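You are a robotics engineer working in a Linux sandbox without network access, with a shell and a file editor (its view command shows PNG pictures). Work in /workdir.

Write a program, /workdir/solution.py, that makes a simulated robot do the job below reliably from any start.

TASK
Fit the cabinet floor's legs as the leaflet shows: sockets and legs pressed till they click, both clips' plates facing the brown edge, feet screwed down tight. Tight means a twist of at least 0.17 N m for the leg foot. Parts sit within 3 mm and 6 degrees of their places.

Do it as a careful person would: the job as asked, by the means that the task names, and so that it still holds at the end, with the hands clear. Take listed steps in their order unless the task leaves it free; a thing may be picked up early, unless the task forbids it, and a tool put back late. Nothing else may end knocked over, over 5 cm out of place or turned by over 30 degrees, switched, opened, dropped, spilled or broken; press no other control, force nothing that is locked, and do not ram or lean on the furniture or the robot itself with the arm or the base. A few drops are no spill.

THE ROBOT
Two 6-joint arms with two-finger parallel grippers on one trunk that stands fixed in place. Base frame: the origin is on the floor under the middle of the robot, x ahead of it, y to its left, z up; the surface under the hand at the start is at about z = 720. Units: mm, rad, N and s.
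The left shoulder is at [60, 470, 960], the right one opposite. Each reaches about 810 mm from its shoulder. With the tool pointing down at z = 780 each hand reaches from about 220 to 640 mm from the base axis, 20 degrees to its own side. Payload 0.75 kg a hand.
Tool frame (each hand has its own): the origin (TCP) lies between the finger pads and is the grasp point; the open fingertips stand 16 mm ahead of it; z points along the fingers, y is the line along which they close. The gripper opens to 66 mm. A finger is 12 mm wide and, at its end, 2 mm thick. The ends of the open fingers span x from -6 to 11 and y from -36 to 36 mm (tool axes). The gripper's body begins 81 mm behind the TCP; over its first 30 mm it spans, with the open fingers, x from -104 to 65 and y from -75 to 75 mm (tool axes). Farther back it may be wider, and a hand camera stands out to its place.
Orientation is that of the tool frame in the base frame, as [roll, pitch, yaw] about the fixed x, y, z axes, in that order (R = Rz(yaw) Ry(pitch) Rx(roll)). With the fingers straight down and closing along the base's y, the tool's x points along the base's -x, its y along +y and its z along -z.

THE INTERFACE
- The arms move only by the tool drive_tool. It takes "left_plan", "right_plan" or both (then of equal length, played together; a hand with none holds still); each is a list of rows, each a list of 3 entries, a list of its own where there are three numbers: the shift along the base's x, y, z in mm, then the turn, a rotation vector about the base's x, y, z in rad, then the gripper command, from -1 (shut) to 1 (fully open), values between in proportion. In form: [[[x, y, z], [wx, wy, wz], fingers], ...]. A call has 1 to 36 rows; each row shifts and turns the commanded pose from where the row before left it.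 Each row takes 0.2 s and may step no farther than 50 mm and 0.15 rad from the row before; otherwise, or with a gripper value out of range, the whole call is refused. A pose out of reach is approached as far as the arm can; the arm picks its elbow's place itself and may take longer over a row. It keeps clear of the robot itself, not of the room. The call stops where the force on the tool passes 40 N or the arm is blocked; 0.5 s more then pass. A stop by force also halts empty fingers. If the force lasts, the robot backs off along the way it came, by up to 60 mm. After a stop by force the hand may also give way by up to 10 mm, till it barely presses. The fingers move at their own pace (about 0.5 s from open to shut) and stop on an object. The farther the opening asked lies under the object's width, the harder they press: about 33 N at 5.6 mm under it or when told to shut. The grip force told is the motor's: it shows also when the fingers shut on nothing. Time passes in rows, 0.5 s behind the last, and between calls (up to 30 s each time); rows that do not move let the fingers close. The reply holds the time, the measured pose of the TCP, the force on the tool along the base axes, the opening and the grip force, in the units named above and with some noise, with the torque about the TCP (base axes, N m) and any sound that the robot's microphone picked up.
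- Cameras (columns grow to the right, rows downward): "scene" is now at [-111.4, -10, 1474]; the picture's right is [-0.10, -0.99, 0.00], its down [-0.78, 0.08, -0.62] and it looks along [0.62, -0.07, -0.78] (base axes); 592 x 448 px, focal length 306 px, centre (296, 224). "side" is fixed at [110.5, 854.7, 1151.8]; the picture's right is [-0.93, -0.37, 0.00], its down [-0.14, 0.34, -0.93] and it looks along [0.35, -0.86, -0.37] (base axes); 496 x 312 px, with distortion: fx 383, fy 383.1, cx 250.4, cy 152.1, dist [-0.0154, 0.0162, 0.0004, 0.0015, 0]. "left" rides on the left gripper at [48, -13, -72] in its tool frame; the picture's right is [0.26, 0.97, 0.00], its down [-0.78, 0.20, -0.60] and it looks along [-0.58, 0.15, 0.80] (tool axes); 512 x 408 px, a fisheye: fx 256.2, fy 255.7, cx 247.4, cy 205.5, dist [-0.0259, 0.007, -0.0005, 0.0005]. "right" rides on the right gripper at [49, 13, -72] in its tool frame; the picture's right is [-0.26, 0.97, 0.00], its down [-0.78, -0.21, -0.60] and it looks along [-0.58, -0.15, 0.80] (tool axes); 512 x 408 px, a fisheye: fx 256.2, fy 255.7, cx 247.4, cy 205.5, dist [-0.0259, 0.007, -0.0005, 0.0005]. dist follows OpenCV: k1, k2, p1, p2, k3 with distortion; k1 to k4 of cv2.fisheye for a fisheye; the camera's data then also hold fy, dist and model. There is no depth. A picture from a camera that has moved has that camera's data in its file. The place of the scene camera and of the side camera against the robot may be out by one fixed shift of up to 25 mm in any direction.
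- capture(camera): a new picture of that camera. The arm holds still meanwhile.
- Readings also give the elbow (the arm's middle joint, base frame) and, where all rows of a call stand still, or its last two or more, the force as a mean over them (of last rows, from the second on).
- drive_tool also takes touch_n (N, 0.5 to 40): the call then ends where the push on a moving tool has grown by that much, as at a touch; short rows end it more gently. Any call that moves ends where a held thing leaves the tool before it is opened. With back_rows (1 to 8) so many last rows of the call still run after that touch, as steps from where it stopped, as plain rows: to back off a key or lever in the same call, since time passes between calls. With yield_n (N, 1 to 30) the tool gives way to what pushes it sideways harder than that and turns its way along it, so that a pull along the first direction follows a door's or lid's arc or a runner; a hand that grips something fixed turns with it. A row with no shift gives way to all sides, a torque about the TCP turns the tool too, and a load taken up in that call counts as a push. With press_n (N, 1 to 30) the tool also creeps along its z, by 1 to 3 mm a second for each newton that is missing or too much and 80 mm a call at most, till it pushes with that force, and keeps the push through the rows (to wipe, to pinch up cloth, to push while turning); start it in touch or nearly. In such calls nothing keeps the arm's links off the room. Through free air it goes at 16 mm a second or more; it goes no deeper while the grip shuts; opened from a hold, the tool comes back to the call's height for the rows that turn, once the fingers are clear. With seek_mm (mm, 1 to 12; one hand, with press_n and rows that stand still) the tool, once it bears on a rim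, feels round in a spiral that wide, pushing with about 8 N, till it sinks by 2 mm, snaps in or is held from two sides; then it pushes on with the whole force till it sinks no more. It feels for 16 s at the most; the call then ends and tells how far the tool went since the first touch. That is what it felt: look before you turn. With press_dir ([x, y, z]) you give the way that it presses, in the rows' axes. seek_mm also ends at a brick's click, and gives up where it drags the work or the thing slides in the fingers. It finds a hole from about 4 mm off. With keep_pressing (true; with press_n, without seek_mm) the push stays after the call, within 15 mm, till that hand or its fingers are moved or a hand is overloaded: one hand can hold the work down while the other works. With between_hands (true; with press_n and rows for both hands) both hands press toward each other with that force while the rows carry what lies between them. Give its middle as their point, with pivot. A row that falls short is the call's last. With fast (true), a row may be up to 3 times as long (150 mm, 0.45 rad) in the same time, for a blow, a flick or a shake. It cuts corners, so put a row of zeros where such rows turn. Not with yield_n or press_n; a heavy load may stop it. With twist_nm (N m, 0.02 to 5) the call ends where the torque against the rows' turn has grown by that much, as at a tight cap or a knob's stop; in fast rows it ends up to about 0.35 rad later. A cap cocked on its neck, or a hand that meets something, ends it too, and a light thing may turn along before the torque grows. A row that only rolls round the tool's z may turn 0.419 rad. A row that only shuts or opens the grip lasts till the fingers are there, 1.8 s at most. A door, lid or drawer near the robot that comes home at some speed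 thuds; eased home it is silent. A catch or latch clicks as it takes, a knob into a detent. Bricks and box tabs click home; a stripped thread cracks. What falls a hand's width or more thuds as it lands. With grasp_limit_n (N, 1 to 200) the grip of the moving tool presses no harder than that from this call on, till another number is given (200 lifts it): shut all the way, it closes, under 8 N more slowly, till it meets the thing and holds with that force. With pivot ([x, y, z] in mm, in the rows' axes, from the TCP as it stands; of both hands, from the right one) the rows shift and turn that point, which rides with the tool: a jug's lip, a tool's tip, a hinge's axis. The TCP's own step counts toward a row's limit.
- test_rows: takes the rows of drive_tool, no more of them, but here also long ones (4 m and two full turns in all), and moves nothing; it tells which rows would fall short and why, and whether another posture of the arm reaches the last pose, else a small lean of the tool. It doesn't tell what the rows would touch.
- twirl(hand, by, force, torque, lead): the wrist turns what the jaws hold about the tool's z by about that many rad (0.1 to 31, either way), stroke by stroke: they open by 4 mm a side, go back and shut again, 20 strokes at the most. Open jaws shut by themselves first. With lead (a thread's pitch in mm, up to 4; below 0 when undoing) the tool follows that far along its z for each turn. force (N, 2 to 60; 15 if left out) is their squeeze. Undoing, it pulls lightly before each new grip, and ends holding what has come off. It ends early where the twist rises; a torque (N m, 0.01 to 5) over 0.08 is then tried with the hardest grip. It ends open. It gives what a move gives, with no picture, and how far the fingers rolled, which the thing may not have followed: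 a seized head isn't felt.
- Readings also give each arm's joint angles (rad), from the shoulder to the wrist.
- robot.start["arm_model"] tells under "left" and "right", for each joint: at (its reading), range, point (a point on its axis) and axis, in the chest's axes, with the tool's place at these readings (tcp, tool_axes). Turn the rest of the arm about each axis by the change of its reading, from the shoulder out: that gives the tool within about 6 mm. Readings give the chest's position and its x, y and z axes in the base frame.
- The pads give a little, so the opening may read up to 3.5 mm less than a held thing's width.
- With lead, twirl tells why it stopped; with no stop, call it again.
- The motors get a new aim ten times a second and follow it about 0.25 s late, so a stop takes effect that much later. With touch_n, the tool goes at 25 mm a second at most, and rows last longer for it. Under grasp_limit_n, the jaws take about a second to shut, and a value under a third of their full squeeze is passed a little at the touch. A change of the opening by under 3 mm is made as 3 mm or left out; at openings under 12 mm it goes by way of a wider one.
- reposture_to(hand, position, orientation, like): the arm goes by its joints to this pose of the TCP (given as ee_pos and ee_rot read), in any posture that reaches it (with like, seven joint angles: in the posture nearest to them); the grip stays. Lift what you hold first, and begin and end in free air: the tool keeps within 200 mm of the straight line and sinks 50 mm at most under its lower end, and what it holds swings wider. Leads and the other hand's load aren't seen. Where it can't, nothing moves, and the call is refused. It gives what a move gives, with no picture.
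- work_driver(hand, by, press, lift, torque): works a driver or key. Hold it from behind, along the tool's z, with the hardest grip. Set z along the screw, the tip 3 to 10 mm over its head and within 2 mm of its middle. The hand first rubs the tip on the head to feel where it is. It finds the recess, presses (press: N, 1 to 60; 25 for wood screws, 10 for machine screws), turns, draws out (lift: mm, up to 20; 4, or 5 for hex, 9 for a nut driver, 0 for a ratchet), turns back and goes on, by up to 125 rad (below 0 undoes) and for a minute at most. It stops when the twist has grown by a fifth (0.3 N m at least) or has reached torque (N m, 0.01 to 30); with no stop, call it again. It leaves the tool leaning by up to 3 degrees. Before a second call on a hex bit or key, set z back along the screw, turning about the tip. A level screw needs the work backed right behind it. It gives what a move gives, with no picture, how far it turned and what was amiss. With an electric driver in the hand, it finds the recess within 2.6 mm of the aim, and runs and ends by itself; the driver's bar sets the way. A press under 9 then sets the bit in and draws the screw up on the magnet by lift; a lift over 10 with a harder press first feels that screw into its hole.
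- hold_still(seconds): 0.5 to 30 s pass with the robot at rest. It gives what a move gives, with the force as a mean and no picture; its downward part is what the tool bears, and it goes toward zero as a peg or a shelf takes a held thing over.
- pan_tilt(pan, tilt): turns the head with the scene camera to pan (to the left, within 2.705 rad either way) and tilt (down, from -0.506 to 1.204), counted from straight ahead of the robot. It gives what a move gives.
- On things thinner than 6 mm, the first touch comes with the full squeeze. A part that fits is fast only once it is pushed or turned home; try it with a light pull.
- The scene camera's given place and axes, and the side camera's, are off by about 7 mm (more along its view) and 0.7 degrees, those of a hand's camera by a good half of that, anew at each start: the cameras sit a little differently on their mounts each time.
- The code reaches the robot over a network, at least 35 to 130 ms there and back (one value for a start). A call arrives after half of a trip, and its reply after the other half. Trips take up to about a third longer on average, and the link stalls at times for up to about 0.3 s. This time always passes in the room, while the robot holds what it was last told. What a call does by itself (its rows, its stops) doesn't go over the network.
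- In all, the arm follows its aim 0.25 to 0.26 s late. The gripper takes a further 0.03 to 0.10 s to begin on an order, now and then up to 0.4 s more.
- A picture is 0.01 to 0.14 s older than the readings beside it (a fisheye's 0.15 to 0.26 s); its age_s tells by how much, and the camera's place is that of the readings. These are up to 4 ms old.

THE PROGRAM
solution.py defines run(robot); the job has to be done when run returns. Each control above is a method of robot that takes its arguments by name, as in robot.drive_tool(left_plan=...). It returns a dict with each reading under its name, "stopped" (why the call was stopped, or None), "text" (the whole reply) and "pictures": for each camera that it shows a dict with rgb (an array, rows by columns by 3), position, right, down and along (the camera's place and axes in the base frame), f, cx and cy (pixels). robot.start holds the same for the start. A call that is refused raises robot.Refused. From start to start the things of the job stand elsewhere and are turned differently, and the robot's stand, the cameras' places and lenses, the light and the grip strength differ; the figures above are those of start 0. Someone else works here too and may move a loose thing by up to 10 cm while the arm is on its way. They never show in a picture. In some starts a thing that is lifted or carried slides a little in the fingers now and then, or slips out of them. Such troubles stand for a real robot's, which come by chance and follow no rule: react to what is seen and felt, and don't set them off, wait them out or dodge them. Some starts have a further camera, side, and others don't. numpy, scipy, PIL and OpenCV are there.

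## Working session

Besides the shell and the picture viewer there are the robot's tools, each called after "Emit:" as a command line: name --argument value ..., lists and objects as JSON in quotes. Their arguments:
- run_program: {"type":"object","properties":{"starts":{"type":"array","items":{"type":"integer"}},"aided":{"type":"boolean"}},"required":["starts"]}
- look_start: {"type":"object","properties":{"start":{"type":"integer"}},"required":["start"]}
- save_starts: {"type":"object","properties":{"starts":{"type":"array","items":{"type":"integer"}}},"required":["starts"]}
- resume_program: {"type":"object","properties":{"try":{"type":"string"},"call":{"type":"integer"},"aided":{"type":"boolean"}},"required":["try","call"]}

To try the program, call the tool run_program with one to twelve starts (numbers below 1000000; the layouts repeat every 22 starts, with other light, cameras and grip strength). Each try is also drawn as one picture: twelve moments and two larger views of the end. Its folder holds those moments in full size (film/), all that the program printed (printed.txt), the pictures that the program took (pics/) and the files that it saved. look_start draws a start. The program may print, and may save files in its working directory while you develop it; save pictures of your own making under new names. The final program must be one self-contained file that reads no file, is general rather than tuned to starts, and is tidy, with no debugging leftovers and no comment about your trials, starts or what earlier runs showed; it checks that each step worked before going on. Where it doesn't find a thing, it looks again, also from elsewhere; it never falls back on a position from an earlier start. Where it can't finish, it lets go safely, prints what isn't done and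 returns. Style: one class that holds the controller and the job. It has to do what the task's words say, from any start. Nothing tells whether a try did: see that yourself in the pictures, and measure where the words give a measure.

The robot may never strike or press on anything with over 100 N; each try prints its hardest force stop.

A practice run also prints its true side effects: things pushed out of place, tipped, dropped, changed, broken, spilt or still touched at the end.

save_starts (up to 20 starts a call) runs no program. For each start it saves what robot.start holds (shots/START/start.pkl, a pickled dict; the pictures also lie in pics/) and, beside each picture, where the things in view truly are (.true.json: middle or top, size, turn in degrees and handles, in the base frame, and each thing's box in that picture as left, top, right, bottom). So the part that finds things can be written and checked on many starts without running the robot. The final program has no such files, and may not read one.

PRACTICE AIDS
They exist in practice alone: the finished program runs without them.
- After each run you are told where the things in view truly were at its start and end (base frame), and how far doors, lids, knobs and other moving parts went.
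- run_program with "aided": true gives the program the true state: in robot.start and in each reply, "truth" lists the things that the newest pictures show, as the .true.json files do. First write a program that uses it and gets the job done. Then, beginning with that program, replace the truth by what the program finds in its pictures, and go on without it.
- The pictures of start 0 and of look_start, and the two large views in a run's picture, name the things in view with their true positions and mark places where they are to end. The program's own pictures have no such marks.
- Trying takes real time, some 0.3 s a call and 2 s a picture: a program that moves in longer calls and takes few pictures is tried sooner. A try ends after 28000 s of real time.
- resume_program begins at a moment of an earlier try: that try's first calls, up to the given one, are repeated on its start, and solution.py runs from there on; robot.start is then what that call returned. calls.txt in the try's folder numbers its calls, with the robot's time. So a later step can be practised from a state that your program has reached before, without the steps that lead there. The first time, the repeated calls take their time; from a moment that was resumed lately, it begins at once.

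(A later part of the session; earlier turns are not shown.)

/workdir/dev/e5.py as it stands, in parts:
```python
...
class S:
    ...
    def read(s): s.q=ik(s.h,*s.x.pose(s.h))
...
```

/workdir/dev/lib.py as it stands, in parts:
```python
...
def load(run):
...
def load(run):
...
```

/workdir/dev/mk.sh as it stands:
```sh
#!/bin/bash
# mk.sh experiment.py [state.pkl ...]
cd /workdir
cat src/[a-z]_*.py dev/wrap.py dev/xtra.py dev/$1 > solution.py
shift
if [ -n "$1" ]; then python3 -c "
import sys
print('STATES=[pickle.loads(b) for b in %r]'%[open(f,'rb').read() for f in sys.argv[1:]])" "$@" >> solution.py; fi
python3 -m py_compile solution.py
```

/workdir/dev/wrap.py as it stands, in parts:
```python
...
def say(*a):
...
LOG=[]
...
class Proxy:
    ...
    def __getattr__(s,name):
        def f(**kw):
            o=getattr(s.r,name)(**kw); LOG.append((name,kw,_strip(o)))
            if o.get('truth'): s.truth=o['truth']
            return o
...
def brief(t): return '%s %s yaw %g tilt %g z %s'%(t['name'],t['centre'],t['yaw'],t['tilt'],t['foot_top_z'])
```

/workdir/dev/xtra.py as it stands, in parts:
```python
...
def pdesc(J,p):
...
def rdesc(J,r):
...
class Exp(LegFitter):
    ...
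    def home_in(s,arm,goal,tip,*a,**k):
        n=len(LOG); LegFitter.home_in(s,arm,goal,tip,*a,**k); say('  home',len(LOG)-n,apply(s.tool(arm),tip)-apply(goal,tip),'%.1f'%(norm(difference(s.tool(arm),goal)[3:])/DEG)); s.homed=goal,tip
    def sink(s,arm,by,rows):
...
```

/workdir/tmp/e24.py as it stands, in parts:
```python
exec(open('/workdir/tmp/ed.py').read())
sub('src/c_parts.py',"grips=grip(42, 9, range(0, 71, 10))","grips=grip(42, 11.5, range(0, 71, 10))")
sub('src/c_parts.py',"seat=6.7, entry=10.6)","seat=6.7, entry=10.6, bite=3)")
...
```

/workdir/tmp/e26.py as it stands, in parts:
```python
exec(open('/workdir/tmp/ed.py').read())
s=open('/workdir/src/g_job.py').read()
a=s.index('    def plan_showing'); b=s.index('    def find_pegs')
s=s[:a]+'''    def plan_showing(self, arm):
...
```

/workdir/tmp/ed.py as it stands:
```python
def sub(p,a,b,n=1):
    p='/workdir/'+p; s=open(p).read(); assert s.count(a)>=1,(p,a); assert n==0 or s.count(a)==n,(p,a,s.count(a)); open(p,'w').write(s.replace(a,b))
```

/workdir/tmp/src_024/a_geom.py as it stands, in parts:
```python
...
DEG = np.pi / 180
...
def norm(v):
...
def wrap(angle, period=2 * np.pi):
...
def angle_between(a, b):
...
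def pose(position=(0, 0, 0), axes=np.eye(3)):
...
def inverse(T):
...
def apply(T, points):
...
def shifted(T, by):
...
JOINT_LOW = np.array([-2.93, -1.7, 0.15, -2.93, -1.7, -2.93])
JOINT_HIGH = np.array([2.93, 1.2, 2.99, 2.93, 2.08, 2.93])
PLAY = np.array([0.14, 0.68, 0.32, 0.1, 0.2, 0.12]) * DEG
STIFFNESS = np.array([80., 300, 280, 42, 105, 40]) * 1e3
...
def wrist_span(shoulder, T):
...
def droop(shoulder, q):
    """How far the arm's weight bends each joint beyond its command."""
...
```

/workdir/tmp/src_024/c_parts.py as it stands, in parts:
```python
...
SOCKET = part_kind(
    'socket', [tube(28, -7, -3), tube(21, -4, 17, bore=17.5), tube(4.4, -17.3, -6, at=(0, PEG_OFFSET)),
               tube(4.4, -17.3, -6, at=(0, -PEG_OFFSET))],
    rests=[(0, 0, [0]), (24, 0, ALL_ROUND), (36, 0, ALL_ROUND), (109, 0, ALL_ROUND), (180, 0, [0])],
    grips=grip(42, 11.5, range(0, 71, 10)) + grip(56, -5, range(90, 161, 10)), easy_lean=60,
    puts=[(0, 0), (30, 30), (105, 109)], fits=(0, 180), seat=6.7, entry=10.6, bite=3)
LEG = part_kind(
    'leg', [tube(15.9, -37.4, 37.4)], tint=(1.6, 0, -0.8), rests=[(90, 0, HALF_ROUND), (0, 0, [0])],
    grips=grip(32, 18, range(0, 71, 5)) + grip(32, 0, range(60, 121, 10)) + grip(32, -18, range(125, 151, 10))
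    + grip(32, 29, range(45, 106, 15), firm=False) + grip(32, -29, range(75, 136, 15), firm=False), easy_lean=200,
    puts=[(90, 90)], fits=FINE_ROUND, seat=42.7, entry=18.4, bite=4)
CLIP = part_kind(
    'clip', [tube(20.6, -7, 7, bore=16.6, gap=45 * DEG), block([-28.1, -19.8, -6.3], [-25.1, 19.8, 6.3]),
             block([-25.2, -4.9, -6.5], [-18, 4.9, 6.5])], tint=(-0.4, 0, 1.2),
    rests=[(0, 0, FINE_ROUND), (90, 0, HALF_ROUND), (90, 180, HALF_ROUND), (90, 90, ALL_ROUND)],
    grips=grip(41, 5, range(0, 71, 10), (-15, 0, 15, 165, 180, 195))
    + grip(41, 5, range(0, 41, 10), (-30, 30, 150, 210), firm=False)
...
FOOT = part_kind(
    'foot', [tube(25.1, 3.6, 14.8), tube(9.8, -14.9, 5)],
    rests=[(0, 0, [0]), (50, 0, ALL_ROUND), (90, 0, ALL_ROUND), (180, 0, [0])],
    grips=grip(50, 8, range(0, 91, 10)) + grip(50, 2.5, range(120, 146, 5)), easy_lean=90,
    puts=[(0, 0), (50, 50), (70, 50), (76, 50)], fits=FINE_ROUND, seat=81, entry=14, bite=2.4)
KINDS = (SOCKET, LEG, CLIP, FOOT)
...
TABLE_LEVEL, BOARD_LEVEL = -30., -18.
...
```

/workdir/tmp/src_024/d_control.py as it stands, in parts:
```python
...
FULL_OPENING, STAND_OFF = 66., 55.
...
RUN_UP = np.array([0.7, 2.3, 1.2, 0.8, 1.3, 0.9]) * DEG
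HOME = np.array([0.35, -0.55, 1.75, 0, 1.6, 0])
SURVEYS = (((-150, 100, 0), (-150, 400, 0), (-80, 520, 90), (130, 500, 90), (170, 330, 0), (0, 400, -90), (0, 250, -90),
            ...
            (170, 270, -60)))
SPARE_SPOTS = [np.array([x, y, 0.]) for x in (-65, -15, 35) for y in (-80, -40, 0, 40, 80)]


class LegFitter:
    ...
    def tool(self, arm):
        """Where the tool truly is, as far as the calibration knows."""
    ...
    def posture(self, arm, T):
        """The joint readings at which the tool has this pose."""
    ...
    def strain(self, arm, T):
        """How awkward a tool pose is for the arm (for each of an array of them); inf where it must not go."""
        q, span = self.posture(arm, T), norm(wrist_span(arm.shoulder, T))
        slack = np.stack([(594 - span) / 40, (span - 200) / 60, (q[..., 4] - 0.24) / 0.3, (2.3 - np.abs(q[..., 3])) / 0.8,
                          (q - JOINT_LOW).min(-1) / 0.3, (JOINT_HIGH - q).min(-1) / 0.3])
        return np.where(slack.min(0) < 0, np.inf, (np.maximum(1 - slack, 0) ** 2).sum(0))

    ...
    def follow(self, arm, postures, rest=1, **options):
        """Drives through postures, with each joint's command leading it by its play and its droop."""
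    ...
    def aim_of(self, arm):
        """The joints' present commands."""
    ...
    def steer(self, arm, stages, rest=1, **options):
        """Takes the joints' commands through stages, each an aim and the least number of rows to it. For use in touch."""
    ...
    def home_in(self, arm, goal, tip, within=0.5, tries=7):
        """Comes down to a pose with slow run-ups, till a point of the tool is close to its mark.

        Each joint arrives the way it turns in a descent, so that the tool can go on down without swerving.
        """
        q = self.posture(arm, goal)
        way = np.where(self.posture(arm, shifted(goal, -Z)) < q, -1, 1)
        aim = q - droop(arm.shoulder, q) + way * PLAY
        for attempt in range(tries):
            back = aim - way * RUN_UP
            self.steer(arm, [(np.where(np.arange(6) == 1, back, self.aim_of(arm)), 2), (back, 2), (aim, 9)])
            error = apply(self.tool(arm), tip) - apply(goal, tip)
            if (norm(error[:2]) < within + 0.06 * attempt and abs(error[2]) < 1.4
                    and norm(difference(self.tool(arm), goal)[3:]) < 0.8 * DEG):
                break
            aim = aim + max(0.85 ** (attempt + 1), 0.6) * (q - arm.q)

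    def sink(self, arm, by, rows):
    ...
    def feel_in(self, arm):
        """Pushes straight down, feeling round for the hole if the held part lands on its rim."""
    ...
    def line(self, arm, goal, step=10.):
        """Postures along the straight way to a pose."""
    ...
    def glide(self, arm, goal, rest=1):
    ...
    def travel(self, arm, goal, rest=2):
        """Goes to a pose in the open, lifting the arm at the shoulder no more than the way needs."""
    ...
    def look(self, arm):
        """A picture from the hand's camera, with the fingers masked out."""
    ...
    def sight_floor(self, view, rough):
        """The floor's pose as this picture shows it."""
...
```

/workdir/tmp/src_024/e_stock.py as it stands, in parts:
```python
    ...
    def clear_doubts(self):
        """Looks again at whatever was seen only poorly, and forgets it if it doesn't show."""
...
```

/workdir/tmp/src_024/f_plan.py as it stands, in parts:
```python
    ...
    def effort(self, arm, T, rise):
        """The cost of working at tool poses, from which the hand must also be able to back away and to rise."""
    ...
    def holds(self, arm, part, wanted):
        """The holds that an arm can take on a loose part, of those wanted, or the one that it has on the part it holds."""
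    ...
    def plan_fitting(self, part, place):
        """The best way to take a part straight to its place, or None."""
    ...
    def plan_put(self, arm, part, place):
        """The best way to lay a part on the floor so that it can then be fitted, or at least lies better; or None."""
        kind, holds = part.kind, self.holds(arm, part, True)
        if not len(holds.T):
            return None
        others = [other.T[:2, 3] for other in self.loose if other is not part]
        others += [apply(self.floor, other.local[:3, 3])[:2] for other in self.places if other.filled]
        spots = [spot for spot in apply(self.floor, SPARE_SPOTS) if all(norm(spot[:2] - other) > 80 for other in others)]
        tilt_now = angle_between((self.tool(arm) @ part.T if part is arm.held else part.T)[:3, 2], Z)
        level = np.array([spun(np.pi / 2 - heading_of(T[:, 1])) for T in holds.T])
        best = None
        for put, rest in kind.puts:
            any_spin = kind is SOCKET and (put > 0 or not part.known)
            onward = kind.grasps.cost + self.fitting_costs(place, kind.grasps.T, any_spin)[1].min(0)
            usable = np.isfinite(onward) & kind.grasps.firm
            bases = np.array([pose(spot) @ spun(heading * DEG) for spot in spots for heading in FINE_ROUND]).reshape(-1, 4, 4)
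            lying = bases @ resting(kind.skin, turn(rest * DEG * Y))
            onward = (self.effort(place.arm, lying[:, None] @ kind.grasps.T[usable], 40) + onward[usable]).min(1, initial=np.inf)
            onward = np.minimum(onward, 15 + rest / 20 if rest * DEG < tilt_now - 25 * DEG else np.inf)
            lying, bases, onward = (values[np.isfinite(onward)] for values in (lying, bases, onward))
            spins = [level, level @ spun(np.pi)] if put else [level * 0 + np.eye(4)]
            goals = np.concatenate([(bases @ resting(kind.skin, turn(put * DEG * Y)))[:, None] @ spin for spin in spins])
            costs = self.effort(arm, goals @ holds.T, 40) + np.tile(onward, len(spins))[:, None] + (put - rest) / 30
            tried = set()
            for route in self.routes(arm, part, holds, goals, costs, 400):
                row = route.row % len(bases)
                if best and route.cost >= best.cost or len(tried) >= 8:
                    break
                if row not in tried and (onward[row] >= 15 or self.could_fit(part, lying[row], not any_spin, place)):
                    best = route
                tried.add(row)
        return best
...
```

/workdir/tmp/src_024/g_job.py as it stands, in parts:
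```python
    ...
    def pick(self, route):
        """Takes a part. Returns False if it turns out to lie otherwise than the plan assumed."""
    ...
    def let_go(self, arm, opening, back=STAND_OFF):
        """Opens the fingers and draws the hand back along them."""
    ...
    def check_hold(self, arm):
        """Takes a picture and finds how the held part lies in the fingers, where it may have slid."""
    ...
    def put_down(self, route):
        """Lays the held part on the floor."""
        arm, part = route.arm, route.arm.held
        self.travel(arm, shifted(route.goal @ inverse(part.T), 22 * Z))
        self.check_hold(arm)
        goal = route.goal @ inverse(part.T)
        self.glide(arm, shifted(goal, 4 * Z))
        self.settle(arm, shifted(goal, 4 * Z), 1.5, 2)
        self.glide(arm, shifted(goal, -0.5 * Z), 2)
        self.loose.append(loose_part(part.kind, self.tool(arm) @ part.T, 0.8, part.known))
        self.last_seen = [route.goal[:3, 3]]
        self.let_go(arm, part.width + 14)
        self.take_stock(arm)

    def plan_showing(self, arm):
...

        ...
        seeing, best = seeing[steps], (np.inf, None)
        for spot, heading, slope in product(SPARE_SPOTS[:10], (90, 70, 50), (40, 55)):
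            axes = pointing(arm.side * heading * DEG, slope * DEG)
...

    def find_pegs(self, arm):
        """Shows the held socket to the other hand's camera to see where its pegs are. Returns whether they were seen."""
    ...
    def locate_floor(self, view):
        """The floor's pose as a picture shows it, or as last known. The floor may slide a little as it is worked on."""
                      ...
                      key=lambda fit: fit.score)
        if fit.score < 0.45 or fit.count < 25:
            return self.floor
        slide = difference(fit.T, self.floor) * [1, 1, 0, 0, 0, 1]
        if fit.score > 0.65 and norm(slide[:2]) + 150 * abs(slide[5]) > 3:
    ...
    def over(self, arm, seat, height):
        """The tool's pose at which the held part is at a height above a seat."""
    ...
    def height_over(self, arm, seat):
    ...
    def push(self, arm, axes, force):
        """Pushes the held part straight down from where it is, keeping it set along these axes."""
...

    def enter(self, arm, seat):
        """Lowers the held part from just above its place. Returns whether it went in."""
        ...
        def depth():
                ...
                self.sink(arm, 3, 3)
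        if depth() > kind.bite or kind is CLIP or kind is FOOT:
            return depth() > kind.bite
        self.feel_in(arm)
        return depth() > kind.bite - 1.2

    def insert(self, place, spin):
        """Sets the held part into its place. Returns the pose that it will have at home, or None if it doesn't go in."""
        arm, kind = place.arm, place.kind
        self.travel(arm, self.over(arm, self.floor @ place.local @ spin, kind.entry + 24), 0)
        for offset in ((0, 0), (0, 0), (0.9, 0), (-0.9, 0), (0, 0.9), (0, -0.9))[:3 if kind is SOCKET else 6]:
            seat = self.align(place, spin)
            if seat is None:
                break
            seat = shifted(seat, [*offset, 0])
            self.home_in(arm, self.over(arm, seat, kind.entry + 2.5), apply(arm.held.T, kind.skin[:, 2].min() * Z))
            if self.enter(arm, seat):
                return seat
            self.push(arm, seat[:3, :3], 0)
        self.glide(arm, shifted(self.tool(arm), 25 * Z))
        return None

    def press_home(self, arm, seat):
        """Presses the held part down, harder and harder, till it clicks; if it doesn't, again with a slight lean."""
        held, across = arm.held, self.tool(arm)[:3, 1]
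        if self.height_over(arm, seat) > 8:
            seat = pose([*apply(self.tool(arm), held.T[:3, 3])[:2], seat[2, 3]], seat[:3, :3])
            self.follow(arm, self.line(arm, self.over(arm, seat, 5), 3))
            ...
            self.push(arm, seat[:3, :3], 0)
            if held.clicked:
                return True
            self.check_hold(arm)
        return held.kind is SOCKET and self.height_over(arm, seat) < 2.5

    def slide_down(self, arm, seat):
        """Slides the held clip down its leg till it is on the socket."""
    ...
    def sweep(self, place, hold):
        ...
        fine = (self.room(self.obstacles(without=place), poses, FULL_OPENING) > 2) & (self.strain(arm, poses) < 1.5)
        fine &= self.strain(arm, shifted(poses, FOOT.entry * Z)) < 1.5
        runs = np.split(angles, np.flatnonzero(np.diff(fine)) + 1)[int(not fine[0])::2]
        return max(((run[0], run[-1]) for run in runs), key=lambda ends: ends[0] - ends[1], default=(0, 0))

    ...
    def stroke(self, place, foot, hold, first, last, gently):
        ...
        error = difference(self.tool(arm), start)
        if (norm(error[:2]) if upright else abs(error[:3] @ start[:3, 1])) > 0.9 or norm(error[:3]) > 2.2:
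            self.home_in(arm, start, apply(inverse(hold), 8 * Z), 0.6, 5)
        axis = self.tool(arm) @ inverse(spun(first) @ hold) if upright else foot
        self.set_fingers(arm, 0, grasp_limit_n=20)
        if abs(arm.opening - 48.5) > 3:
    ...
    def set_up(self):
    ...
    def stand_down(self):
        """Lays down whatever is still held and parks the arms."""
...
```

```bash
cd /workdir; cat > tmp/e1.py <<'EOF'
exec(open('/workdir/tmp/ed.py').read())
# A: reach by the elbow's reading
sub('src/d_control.py','''        q, span = self.posture(arm, T), norm(wrist_span(arm.shoulder, T))
        slack = np.stack([(594 - span) / 40, (span - 200) / 60, (q[..., 4] - 0.24) / 0.3, (2.3 - np.abs(q[..., 3])) / 0.8,
                          (q - JOINT_LOW).min(-1) / 0.3, (JOINT_HIGH - q).min(-1) / 0.3])''',
'''        q, span = self.posture(arm, T), norm(wrist_span(arm.shoulder, T))
        slack = np.stack([(q[..., 2] - LEAST_BEND) / (26 * DEG), (span - 200) / 60, (q[..., 4] - 0.24) / 0.3,
                          (2.3 - np.abs(q[..., 3])) / 0.8, (q - JOINT_LOW).min(-1) / 0.3, (JOINT_HIGH - q).min(-1) / 0.3])''')
sub('src/a_geom.py','''PLAY = np.array''','''LEAST_BEND = 34.5 * DEG  # of the elbow: the arm follows its aim poorly when it is nearly straight
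PLAY = np.array''')
sub('src/g_job.py','''        fine &= self.strain(arm, shifted(poses, FOOT.entry * Z)) < 1.5
''','''        fine &= self.strain(arm, shifted(poses, FOOT.entry * Z)) < 1.5
        fine &= self.posture(arm, poses)[:, 2] > LEAST_BEND + 7 * DEG
''')
# B: home_in
sub('src/d_control.py','''        aim = q - droop(arm.shoulder, q) + way * PLAY
        for attempt in range(tries):
            back = aim - way * RUN_UP
            self.steer(arm, [(np.where(np.arange(6) == 1, back, self.aim_of(arm)), 2), (back, 2), (aim, 9)])
            error = apply(self.tool(arm), tip) - apply(goal, tip)
''','''        trim = np.zeros(6)
        for attempt in range(tries):
            aim = q - droop(arm.shoulder, q) + way * PLAY + trim
            back = aim - way * RUN_UP
            reply = self.steer(arm, [(np.where(np.arange(6) == 1, back, self.aim_of(arm)), 2), (back, 2), (aim, 9)])
            error = apply(self.tool(arm), tip) - apply(goal, tip)
            if reply['stopped'] or norm(error) > 18:
                raise RuntimeError(f'the {arm.name} hand does not get to its mark')
''')
sub('src/d_control.py','''            aim = aim + max(0.85 ** (attempt + 1), 0.6) * (q - arm.q)
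''','''            trim = np.clip(trim + max(0.85 ** (attempt + 1), 0.6) * (q - arm.q), -MOST_TRIM, MOST_TRIM)
        return norm(error)
''')
sub('src/d_control.py','''HOME = np.array''','''MOST_TRIM = np.array([2, 2, 4, 4, 4, 4]) * DEG
HOME = np.array''')
sub('src/g_job.py','''        if (norm(error[:2]) if upright else abs(error[:3] @ start[:3, 1])) > 0.9 or norm(error[:3]) > 2.2:
            self.home_in(arm, start, apply(inverse(hold), 8 * Z), 0.6, 5)
''','''        if (norm(error[:2]) if upright else abs(error[:3] @ start[:3, 1])) > 0.9 or norm(error[:3]) > 2.2:
            if norm(error[:3]) > 15 or self.home_in(arm, start, apply(inverse(hold), 8 * Z), 0.6, 5) > 5:
                raise RuntimeError('the fingers are not round the foot')
''')
# C: spare spots on the board
sub('src/d_control.py','''SPARE_SPOTS = [np.array([x, y, 0.]) for x in (-65, -15, 35) for y in (-80, -40, 0, 40, 80)]
''','''FLOOR_SPOTS = np.array(list(product((-65, -15, 35), (-80, -40, 0, 40, 80), [0.])))
BOARD_SPOTS = np.array([(x, y * side, BOARD_LEVEL) for x, y in ((-70, 330), (-10, 300), (-5, 375), (55, 330)) for side in (1, -1)])
''')
sub('src/g_job.py','product(SPARE_SPOTS[:10],','product(FLOOR_SPOTS[:10],')
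sub('src/f_plan.py','''        spots = [spot for spot in apply(self.floor, SPARE_SPOTS) if all(norm(spot[:2] - other) > 80 for other in others)]
''','''        spots = apply(self.floor, np.r_[FLOOR_SPOTS, BOARD_SPOTS[BOARD_SPOTS[:, 1] * arm.side > 0]])
        spots = [spot for spot in spots if all(norm(spot[:2] - other) > 80 for other in others)]
''')
sub('src/f_plan.py','''            costs = self.effort(arm, goals @ holds.T, 40) + np.tile(onward, len(spins))[:, None] + (put - rest) / 30
''','''            extra = onward + (put - rest) / 30 + (self.floor[2, 3] - bases[:, 2, 3]) / 30
            costs = self.effort(arm, goals @ holds.T, 40) + np.tile(extra, len(spins))[:, None]
''')
sub('src/f_plan.py','"""The best way to lay a part on the floor so that','"""The best way to lay a part on the floor or the board so that')
sub('src/g_job.py','"""Lays the held part on the floor."""','"""Lays the held part down."""')
# E, F, G
sub('src/g_job.py','''        if fit.score < 0.45 or fit.count < 25:
            return self.floor
''','''        if fit.score < 0.45 and fit.count > 100:
            fit = max(fit, self.sight_floor(view, rough=True), key=lambda fit: fit.score - 0.15 * (fit.count < 80))
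        if fit.score < (0.45 if fit.count >= 25 else 0.65):
            return self.floor
''')
sub('src/g_job.py','''        if depth() > kind.bite or kind is CLIP or kind is FOOT:
            return depth() > kind.bite
        self.feel_in(arm)
        return depth() > kind.bite - 1.2
''','''        if depth() > kind.bite or kind is CLIP or kind is FOOT:
            return depth() > kind.bite - 0.9 * (kind is FOOT)
        self.feel_in(arm)
        return depth() > kind.bite - 1.2 and self.is_upright(arm) and depth() > kind.bite - 1.2
''')
sub('src/g_job.py','''    def enter(self, arm, seat):''','''    def is_upright(self, arm):
        """Takes a picture, and returns whether the held part still stands upright in the fingers."""
        return angle_between((self.check_hold(arm).tool @ arm.held.T)[:3, 2], Z) < 8 * DEG

    def enter(self, arm, seat):''')
sub('src/g_job.py','''[:3 if kind is SOCKET else 6]:''','''[:1 if kind is SOCKET else 6]:''')
sub('src/g_job.py','''            self.push(arm, seat[:3, :3], 0)
        self.glide(arm, shifted(self.tool(arm), 25 * Z))
        return None
''','''            self.push(arm, seat[:3, :3], 0)
        return None

    def back_out(self, arm, seat):
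        """Lifts the held part off a place that it didn't go home in, and takes a wider look at the floor."""
        self.follow(arm, self.line(arm, shifted(self.tool(arm), (arm.held.kind.entry + 20 - self.height_over(arm, seat)) * Z), 3))
        self.travel(arm, self.tool(arm) @ pose(-STAND_OFF * Z))
        self.locate_floor(self.check_hold(arm))
''')
sub('src/g_job.py','''            if held.clicked:
                return True
            self.check_hold(arm)
''','''            if held.clicked:
                return True
            if not self.is_upright(arm) or self.height_over(arm, seat) > held.kind.entry:
                return False
''')
sub('src/g_job.py','''        arm, kind = place.arm, place.kind
        if kind is SOCKET and not arm.held.known and not self.find_pegs(arm):
            return False
        route = self.plan_fitting(arm.held, place)
        seat = route and self.insert(place, inverse(self.floor @ place.local) @ route.goal)
        if seat is None:
            return False
        if kind is FOOT:
            place.filled = True
            return True
        home = self.slide_down(arm, seat) if kind is CLIP else self.press_home(arm, seat)
        if not home:
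            self.follow(arm, self.line(arm, self.over(arm, seat, kind.entry + 20), 3))
            return False
        place.filled = place.done = True
        self.let_go(arm, arm.held.width + 13, 70 if kind is CLIP else STAND_OFF)
''','''        arm, kind = place.arm, place.kind
        for _ in range(4 if kind is SOCKET else 2):
            if kind is SOCKET and not arm.held.known and not self.find_pegs(arm):
                return False
            route = self.plan_fitting(arm.held, place)
            if route is None:
                return False
            seat = self.insert(place, inverse(self.floor @ place.local) @ route.goal)
            if seat is not None and (kind is FOOT or (self.slide_down if kind is CLIP else self.press_home)(arm, seat)):
                break
            self.back_out(arm, route.goal)
            arm.held.known *= kind is not SOCKET
        else:
            return False
        place.filled, place.done = True, kind is not FOOT
        if kind is FOOT:
            return True
        self.let_go(arm, arm.held.width + 13, 70 if kind is CLIP else STAND_OFF)
''')
sub('src/g_job.py','''((0, 0), (0, 0), (0.9, 0), (-0.9, 0), (0, 0.9), (0, -0.9))[:1 if kind is SOCKET else 6]:''','''((0, 0), (0, 0), (0.9, 0), (-0.9, 0), (0, 0.9), (0, -0.9))[:1 if kind is SOCKET else 2 if kind is LEG else 6]:''')
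# dev: cap on calls
sub('dev/wrap.py','''        def f(**kw):
''','''        def f(**kw):
            if len(LOG)>1700: raise Exception('call cap')
''')
sub('dev/xtra.py','''n=len(LOG); LegFitter.home_in(s,arm,goal,tip,*a,**k); say(''','''n=len(LOG); e=LegFitter.home_in(s,arm,goal,tip,*a,**k); say(''')
sub('dev/xtra.py','''/DEG)); s.homed=goal,tip''','''/DEG),'el %.0f'%(arm.q[2]/DEG)); s.homed=goal,tip; return e''')
EOF
python3 tmp/e1.py && dev/mk.sh full.py && python3 dev/mock.py 024_start14 691 /workdir/tmp/dbg.py; ls runs/024_start8/state*.pkl | sed 's/.*state//' | sort -n | tail -12 | tr '\n' ' '
```

```text
foot 0
foot(233 297 -16 t180 h179 q0.6 k0.0) [695.19 341.84 735.21]
left strain ok 65 effort ok 63 holds 24 [(145, -150, 3.1, 50.0), (145, -195, 3.2, 50.0), (145, -135, 3.3, 50.0), (145, -180, 3.4, 50.0), (135, 45, 3.9, 50.0)]
  put None 9.9
right strain ok 0 effort ok 0 holds 0 []
  put None 0.0
fit None

573.pkl 580.pkl 660.pkl 667.pkl 681.pkl 715.pkl 802.pkl 872.pkl 946.pkl 1016.pkl 1088.pkl 1159.pkl 
```

```bash
cd /workdir; cat > tmp/e2.py <<'EOF'
exec(open('/workdir/tmp/ed.py').read())
sub('src/c_parts.py','puts=[(0, 0), (50, 50), (70, 50), (76, 50)]','puts=[(0, 0), (50, 50), (70, 50), (76, 50), (82, 50), (88, 50), (95, 50)]')
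EOF
python3 tmp/e2.py && dev/mk.sh full.py && python3 dev/mock.py 024_start14 691 /workdir/tmp/dbg.py; python3 dev/mock.py 024_start8 872 /workdir/tmp/dbg.py; grep -h "put .*tilt" runs/024_start*/out.txt runs/021_start*/out.txt | grep -v "tilt 90\|tilt 0 " | cut -c1-150; python3 - <<'EOF'
import pickle,collections
rows=pickle.load(open('/workdir/tmp/layouts.pkl','rb'))
print(len(rows),sorted({r[0] for r in rows}))
print([(r[0],r[2],r[4]) for r in rows if r[1]=='foot' and r[4]>60])
EOF
```

```text
foot 0
foot(233 297 -16 t180 h179 q0.6 k0.0) [695.19 341.84 735.21]
left strain ok 65 effort ok 63 holds 24 [(145, -150, 3.1, 50.0), (145, -195, 3.2, 50.0), (145, -135, 3.3, 50.0), (145, -180, 3.4, 50.0), (135, 45, 3.9, 50.0)]
  put left cost 5.5 foot(233 297 -16 t180 h179 q0.6 k0.0) lean 145 op 66 -> goal [-65.  40.  26.] tilt 95 tool head 30 lean 50 12.4
right strain ok 0 effort ok 0 holds 0 []
  put None 0.0
fit None

foot 2
foot(226 -269 -18 t180 h179 q0.6 k0.0) [ 687.96 -323.77  731.71]
left strain ok 0 effort ok 0 holds 0 []
  put None 0.0
right strain ok 64 effort ok 63 holds 23 [(140, -225, 4.2, 50.0), (145, -165, 4.3, 50.0), (145, -225, 4.5, 50.0), (145, -210, 4.6, 50.0), (145, -180, 4.8, 50.0)]
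  put right cost 6.3 foot(226 -269 -18 t180 h179 q0.6 k0.0) lean 140 op 66 -> goal [-15.  80.  26.] tilt 95 tool head 90 lean 45 12.7
fit None

[186]   put right cost 0.1 held lean 10 op 0 -> goal [-65.  40.  20.] tilt 30 tool head -195 lean 20
[318]   put left cost 1.3 held lean 0 op 0 -> goal [-65. -40.  11.] tilt 25 tool head -90 lean 25
[195]   put left cost 1.8 held lean 82 op 0 -> goal [-65.  80.  20.] tilt 30 tool head 0 lean 52
[190]   put left cost 0.1 held lean 60 op 0 -> goal [-65.  40.  20.] tilt 30 tool head 45 lean 30
[1461]   put right cost 0.9 held lean 52 op 0 -> goal [-65. -40.  22.] tilt 70 tool head -105 lean 18
[1569]   put left cost 2.2 held lean 130 op 0 -> goal [-15. -40.  23.] tilt 76 tool head -90 lean 54
[1774]   put right cost 0.9 held lean 48 op 0 -> goal [-65. -40.  22.] tilt 70 tool head -168 lean 22
[2140]   put right cost 3.0 held lean 135 op 0 -> goal [-65.  40.  23.] tilt 76 tool head 30 lean 59
[145]   put right cost 0.4 held lean 31 op 0 -> goal [-65. -80.  20.] tilt 30 tool head -105 lean 1
[408]   put right cost 0.4 held lean 30 op 0 -> goal [-65. -80.  20.] tilt 30 tool head -105 lean 0
[513]   put right cost 0.5 held lean 39 op 0 -> goal [-65. -80.  20.] tilt 30 tool head -255 lean 9
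[592]   put right cost 0.4 held lean 34 op 0 -> goal [-65. -80.  20.] tilt 30 tool head -75 lean 4
[683]   put right cost 0.5 held lean 35 op 0 -> goal [-65. -80.  20.] tilt 30 tool head -210 lean 5
[312]   put left cost 0.0 held lean 36 op 0 -> goal [-65.  40.  20.] tilt 30 tool head 45 lean 6
[354]   put left cost 0.1 held lean 19 op 0 -> goal [35. 40. 20.] tilt 30 tool head -253 lean 13
[90]   put right cost 0.4 held lean 20 op 0 -> goal [-65. -80.  20.] tilt 30 tool head -180 lean 10
[420]   put left cost 1.8 held lean 0 op 0 -> goal [-65.   0.  11.] tilt 25 tool head -75 lean 25
[287]   put left cost 0.1 held lean 51 op 0 -> goal [-65.  80.  20.] tilt 30 tool head -135 lean 21
[117]   put right cost 0.5 held lean 60 op 0 -> goal [-65. -80.  20.] tilt 30 tool head -240 lean 30
280 [0, 1, 2, 3, 4, 5, 6, 7, 8, 9, 10, 11, 12, 13, 14, 15, 16, 17, 18, 19]
[(8, [695.0, -328.0, 735.0], 180), (14, [691.0, 344.0, 735.0], 180)]
```

```bash
cd /workdir; cat > tmp/e3.py <<'EOF'
exec(open('/workdir/tmp/ed.py').read())
sub('src/f_plan.py','(put - rest) / 30 +','((put - rest) / 26) ** 2 +')
EOF
python3 tmp/e3.py; cat > dev/flip1.py <<'EOF'
def main(r,J):
    J.set_up()
    pl=J.places[-1]
    for p in J.places[:-1]: p.filled=True
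    def show(T):
        r.hold_still(seconds=3); J.look(J.arms[0]); say('  truth',[brief(t) for t in r.truth if 'foot' in t['name'] and norm(np.array(t['centre'])[:2]-T[:2,3])<120])
    def move(part):
        for _ in range(4):
            route=min(filter(None,(J.plan_put(a,part,pl) for a in J.arms)),key=lambda x:x.cost,default=None); say('plan',rdesc(J,route))
            if route is None: return
            if J.pick(route): break
        else: return
        arm=route.arm; route=J.plan_put(arm,arm.held,pl); J.put_down(route); show(route.goal)
        return min(J.loose,key=lambda p:norm(p.T[:3,3]-route.goal[:3,3]))
    part=min((p for p in J.loose if p.kind is FOOT),key=lambda p:p.T[2,2]); say('part',pdesc(J,part))
    part=move(part)
    for put in (76,82,88,95,82):
        J.clear_doubts(); say('now',pdesc(J,part),'fit',rdesc(J,J.plan_fitting(part,pl)))
        FOOT.puts=[(put,50)]
        part=move(part) or part
    J.stand_down()
EOF
dev/mk.sh flip1.py
```

```text
(no output)
```

Emit:
run_program --starts '[8,14,20]' --aided true

```text
start 8: the program ran to its end; ended at 420 s after 189 calls; force stops 0; side effects: none; picture: runs/025_start8/film.png
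truly, at the start (base frame, mm): toe-kick clip middle [442.0, 213.0, 739.0], turned -163.0 degrees; toe-kick clip middle [459.0, -407.0, 739.0], turned 113.0 degrees; leg socket middle [327.0, 376.0, 749.0], turned 173.0 degrees; cabinet leg middle [637.0, 325.0, 736.0], turned -91.0 degrees; leg foot middle [406.0, 330.0, 748.0], turned -177.0 degrees; leg socket middle [323.0, -521.0, 738.0], turned -76.0 degrees; cabinet leg middle [305.0, -307.0, 748.0], turned -165.0 degrees; leg foot middle [586.0, -553.0, 735.0], turned 88.0 degrees; leg socket middle [363.0, 245.0, 749.0], turned 143.0 degrees; cabinet leg middle [582.0, 430.0, 736.0], turned -156.0 degrees; leg foot middle [545.0, 281.0, 747.0], turned -75.0 degrees; leg socket middle [533.0, -322.0, 751.0], turned -170.0 degrees; cabinet leg middle [566.0, -490.0, 748.0], turned -145.0 degrees; leg foot middle [695.0, -328.0, 735.0], turned -109.0 degrees; cabinet floor middle [460.0, -60.0, 741.0], turned -90.0 degrees; cabinet legs kit board middle [460.0, -60.0, 734.0], turned -90.0 degrees
truly, at the end (base frame, mm): toe-kick clip middle [442.0, 213.0, 739.0], turned -163.0 degrees; toe-kick clip middle [459.0, -407.0, 739.0], turned 113.0 degrees; leg socket middle [327.0, 376.0, 749.0], turned 173.0 degrees; cabinet leg middle [637.0, 325.0, 736.0], turned -91.0 degrees; leg foot middle [406.0, 330.0, 748.0], turned -177.0 degrees; leg socket middle [323.0, -521.0, 738.0], turned -76.0 degrees; cabinet leg middle [305.0, -307.0, 748.0], turned -165.0 degrees; leg foot middle [586.0, -553.0, 735.0], turned 88.0 degrees; leg socket middle [363.0, 245.0, 749.0], turned 143.0 degrees; cabinet leg middle [582.0, 430.0, 736.0], turned -156.0 degrees; leg foot middle [545.0, 281.0, 747.0], turned -75.0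 degrees; leg socket middle [533.0, -322.0, 751.0], turned -170.0 degrees; cabinet leg middle [566.0, -490.0, 748.0], turned -145.0 degrees; leg foot middle [419.0, -57.0, 767.0], turned 101.0 degrees

start 14: the program ran to its end; ended at 416 s after 183 calls; force stops 0; side effects: none; picture: runs/025_start14/film.png
truly, at the start (base frame, mm): toe-kick clip middle [299.0, 359.0, 740.0], turned -46.0 degrees; toe-kick clip middle [453.0, -209.0, 739.0], turned -136.0 degrees; leg socket middle [375.0, 295.0, 751.0], turned -90.0 degrees; cabinet leg middle [520.0, 539.0, 736.0], turned 47.0 degrees; leg foot middle [691.0, 344.0, 735.0], turned -93.0 degrees; leg socket middle [304.0, -247.0, 743.0], turned 14.0 degrees; cabinet leg middle [537.0, -296.0, 748.0], turned 99.0 degrees; leg foot middle [408.0, -366.0, 748.0], turned 0.0 degrees; leg socket middle [308.0, 508.0, 737.0], turned 16.0 degrees; cabinet leg middle [402.0, 408.0, 748.0], turned -178.0 degrees; leg foot middle [407.0, 513.0, 735.0], turned -175.0 degrees; leg socket middle [440.0, -287.0, 749.0], turned -82.0 degrees; cabinet leg middle [533.0, -439.0, 736.0], turned -22.0 degrees; leg foot middle [333.0, -432.0, 735.0], turned -63.0 degrees; cabinet floor middle [460.0, 40.0, 741.0], turned -90.0 degrees; cabinet legs kit board middle [460.0, 40.0, 734.0], turned -90.0 degrees
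truly, at the end (base frame, mm): toe-kick clip middle [299.0, 359.0, 740.0], turned -46.0 degrees; toe-kick clip middle [453.0, -209.0, 739.0], turned -136.0 degrees; leg socket middle [375.0, 295.0, 751.0], turned -90.0 degrees; cabinet leg middle [520.0, 539.0, 736.0], turned 47.0 degrees; leg foot middle [459.0, -2.0, 767.0], turned -128.0 degrees; leg socket middle [304.0, -247.0, 743.0], turned 14.0 degrees; cabinet leg middle [537.0, -296.0, 748.0], turned 99.0 degrees; leg foot middle [408.0, -366.0, 748.0], turned 0.0 degrees; leg socket middle [308.0, 508.0, 737.0], turned 16.0 degrees; cabinet leg middle [402.0, 408.0, 748.0], turned -178.0 degrees; leg foot middle [407.0, 513.0, 735.0], turned -175.0 degrees; leg socket middle [440.0, -287.0, 749.0], turned -83.0 degrees; cabinet leg middle [533.0, -439.0, 736.0], turned -22.0 degrees; leg foot middle [333.0, -432.0, 735.0], turned -63.0 degrees

start 20: the program ran to its end; ended at 418 s after 190 calls; force stops 0; side effects: none; picture: runs/025_start20/film.png
truly, at the start (base frame, mm): toe-kick clip middle [496.0, 269.0, 739.0], turned 10.0 degrees; toe-kick clip middle [493.0, -286.0, 739.0], turned 120.0 degrees; leg socket middle [335.0, 270.0, 738.0], turned 97.0 degrees; cabinet leg middle [403.0, 351.0, 748.0], turned -176.0 degrees; leg foot middle [451.0, 478.0, 747.0], turned -4.0 degrees; leg socket middle [425.0, -215.0, 751.0], turned -90.0 degrees; cabinet leg middle [350.0, 7.0, 748.0], turned 177.0 degrees; leg foot middle [468.0, -384.0, 747.0], turned -26.0 degrees; leg socket middle [542.0, 377.0, 749.0], turned -120.0 degrees; cabinet leg middle [655.0, 440.0, 748.0], turned 76.0 degrees; leg foot middle [535.0, 535.0, 735.0], turned -53.0 degrees; leg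 socket middle [629.0, -259.0, 750.0], turned -59.0 degrees; cabinet leg middle [494.0, -191.0, 748.0], turned 26.0 degrees; leg foot middle [657.0, -476.0, 735.0], turned -113.0 degrees; cabinet floor middle [510.0, 40.0, 741.0], turned -90.0 degrees; cabinet legs kit board middle [510.0, 40.0, 734.0], turned -90.0 degrees
truly, at the end (base frame, mm): toe-kick clip middle [496.0, 269.0, 739.0], turned 10.0 degrees; toe-kick clip middle [493.0, -286.0, 739.0], turned 120.0 degrees; leg socket middle [335.0, 270.0, 738.0], turned 97.0 degrees; cabinet leg middle [403.0, 351.0, 748.0], turned -176.0 degrees; leg foot middle [451.0, 478.0, 747.0], turned -4.0 degrees; leg socket middle [425.0, -215.0, 751.0], turned -90.0 degrees; cabinet leg middle [350.0, 7.0, 748.0], turned 178.0 degrees; leg foot middle [468.0, -384.0, 747.0], turned -26.0 degrees; leg socket middle [542.0, 377.0, 749.0], turned -120.0 degrees; cabinet leg middle [655.0, 440.0, 748.0], turned 77.0 degrees; leg foot middle [535.0, 535.0, 735.0], turned -53.0 degrees; leg socket middle [629.0, -259.0, 750.0], turned -59.0 degrees; cabinet leg middle [494.0, -191.0, 748.0], turned 26.0 degrees; leg foot middle [459.0, -3.0, 767.0], turned -96.0 degrees
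```

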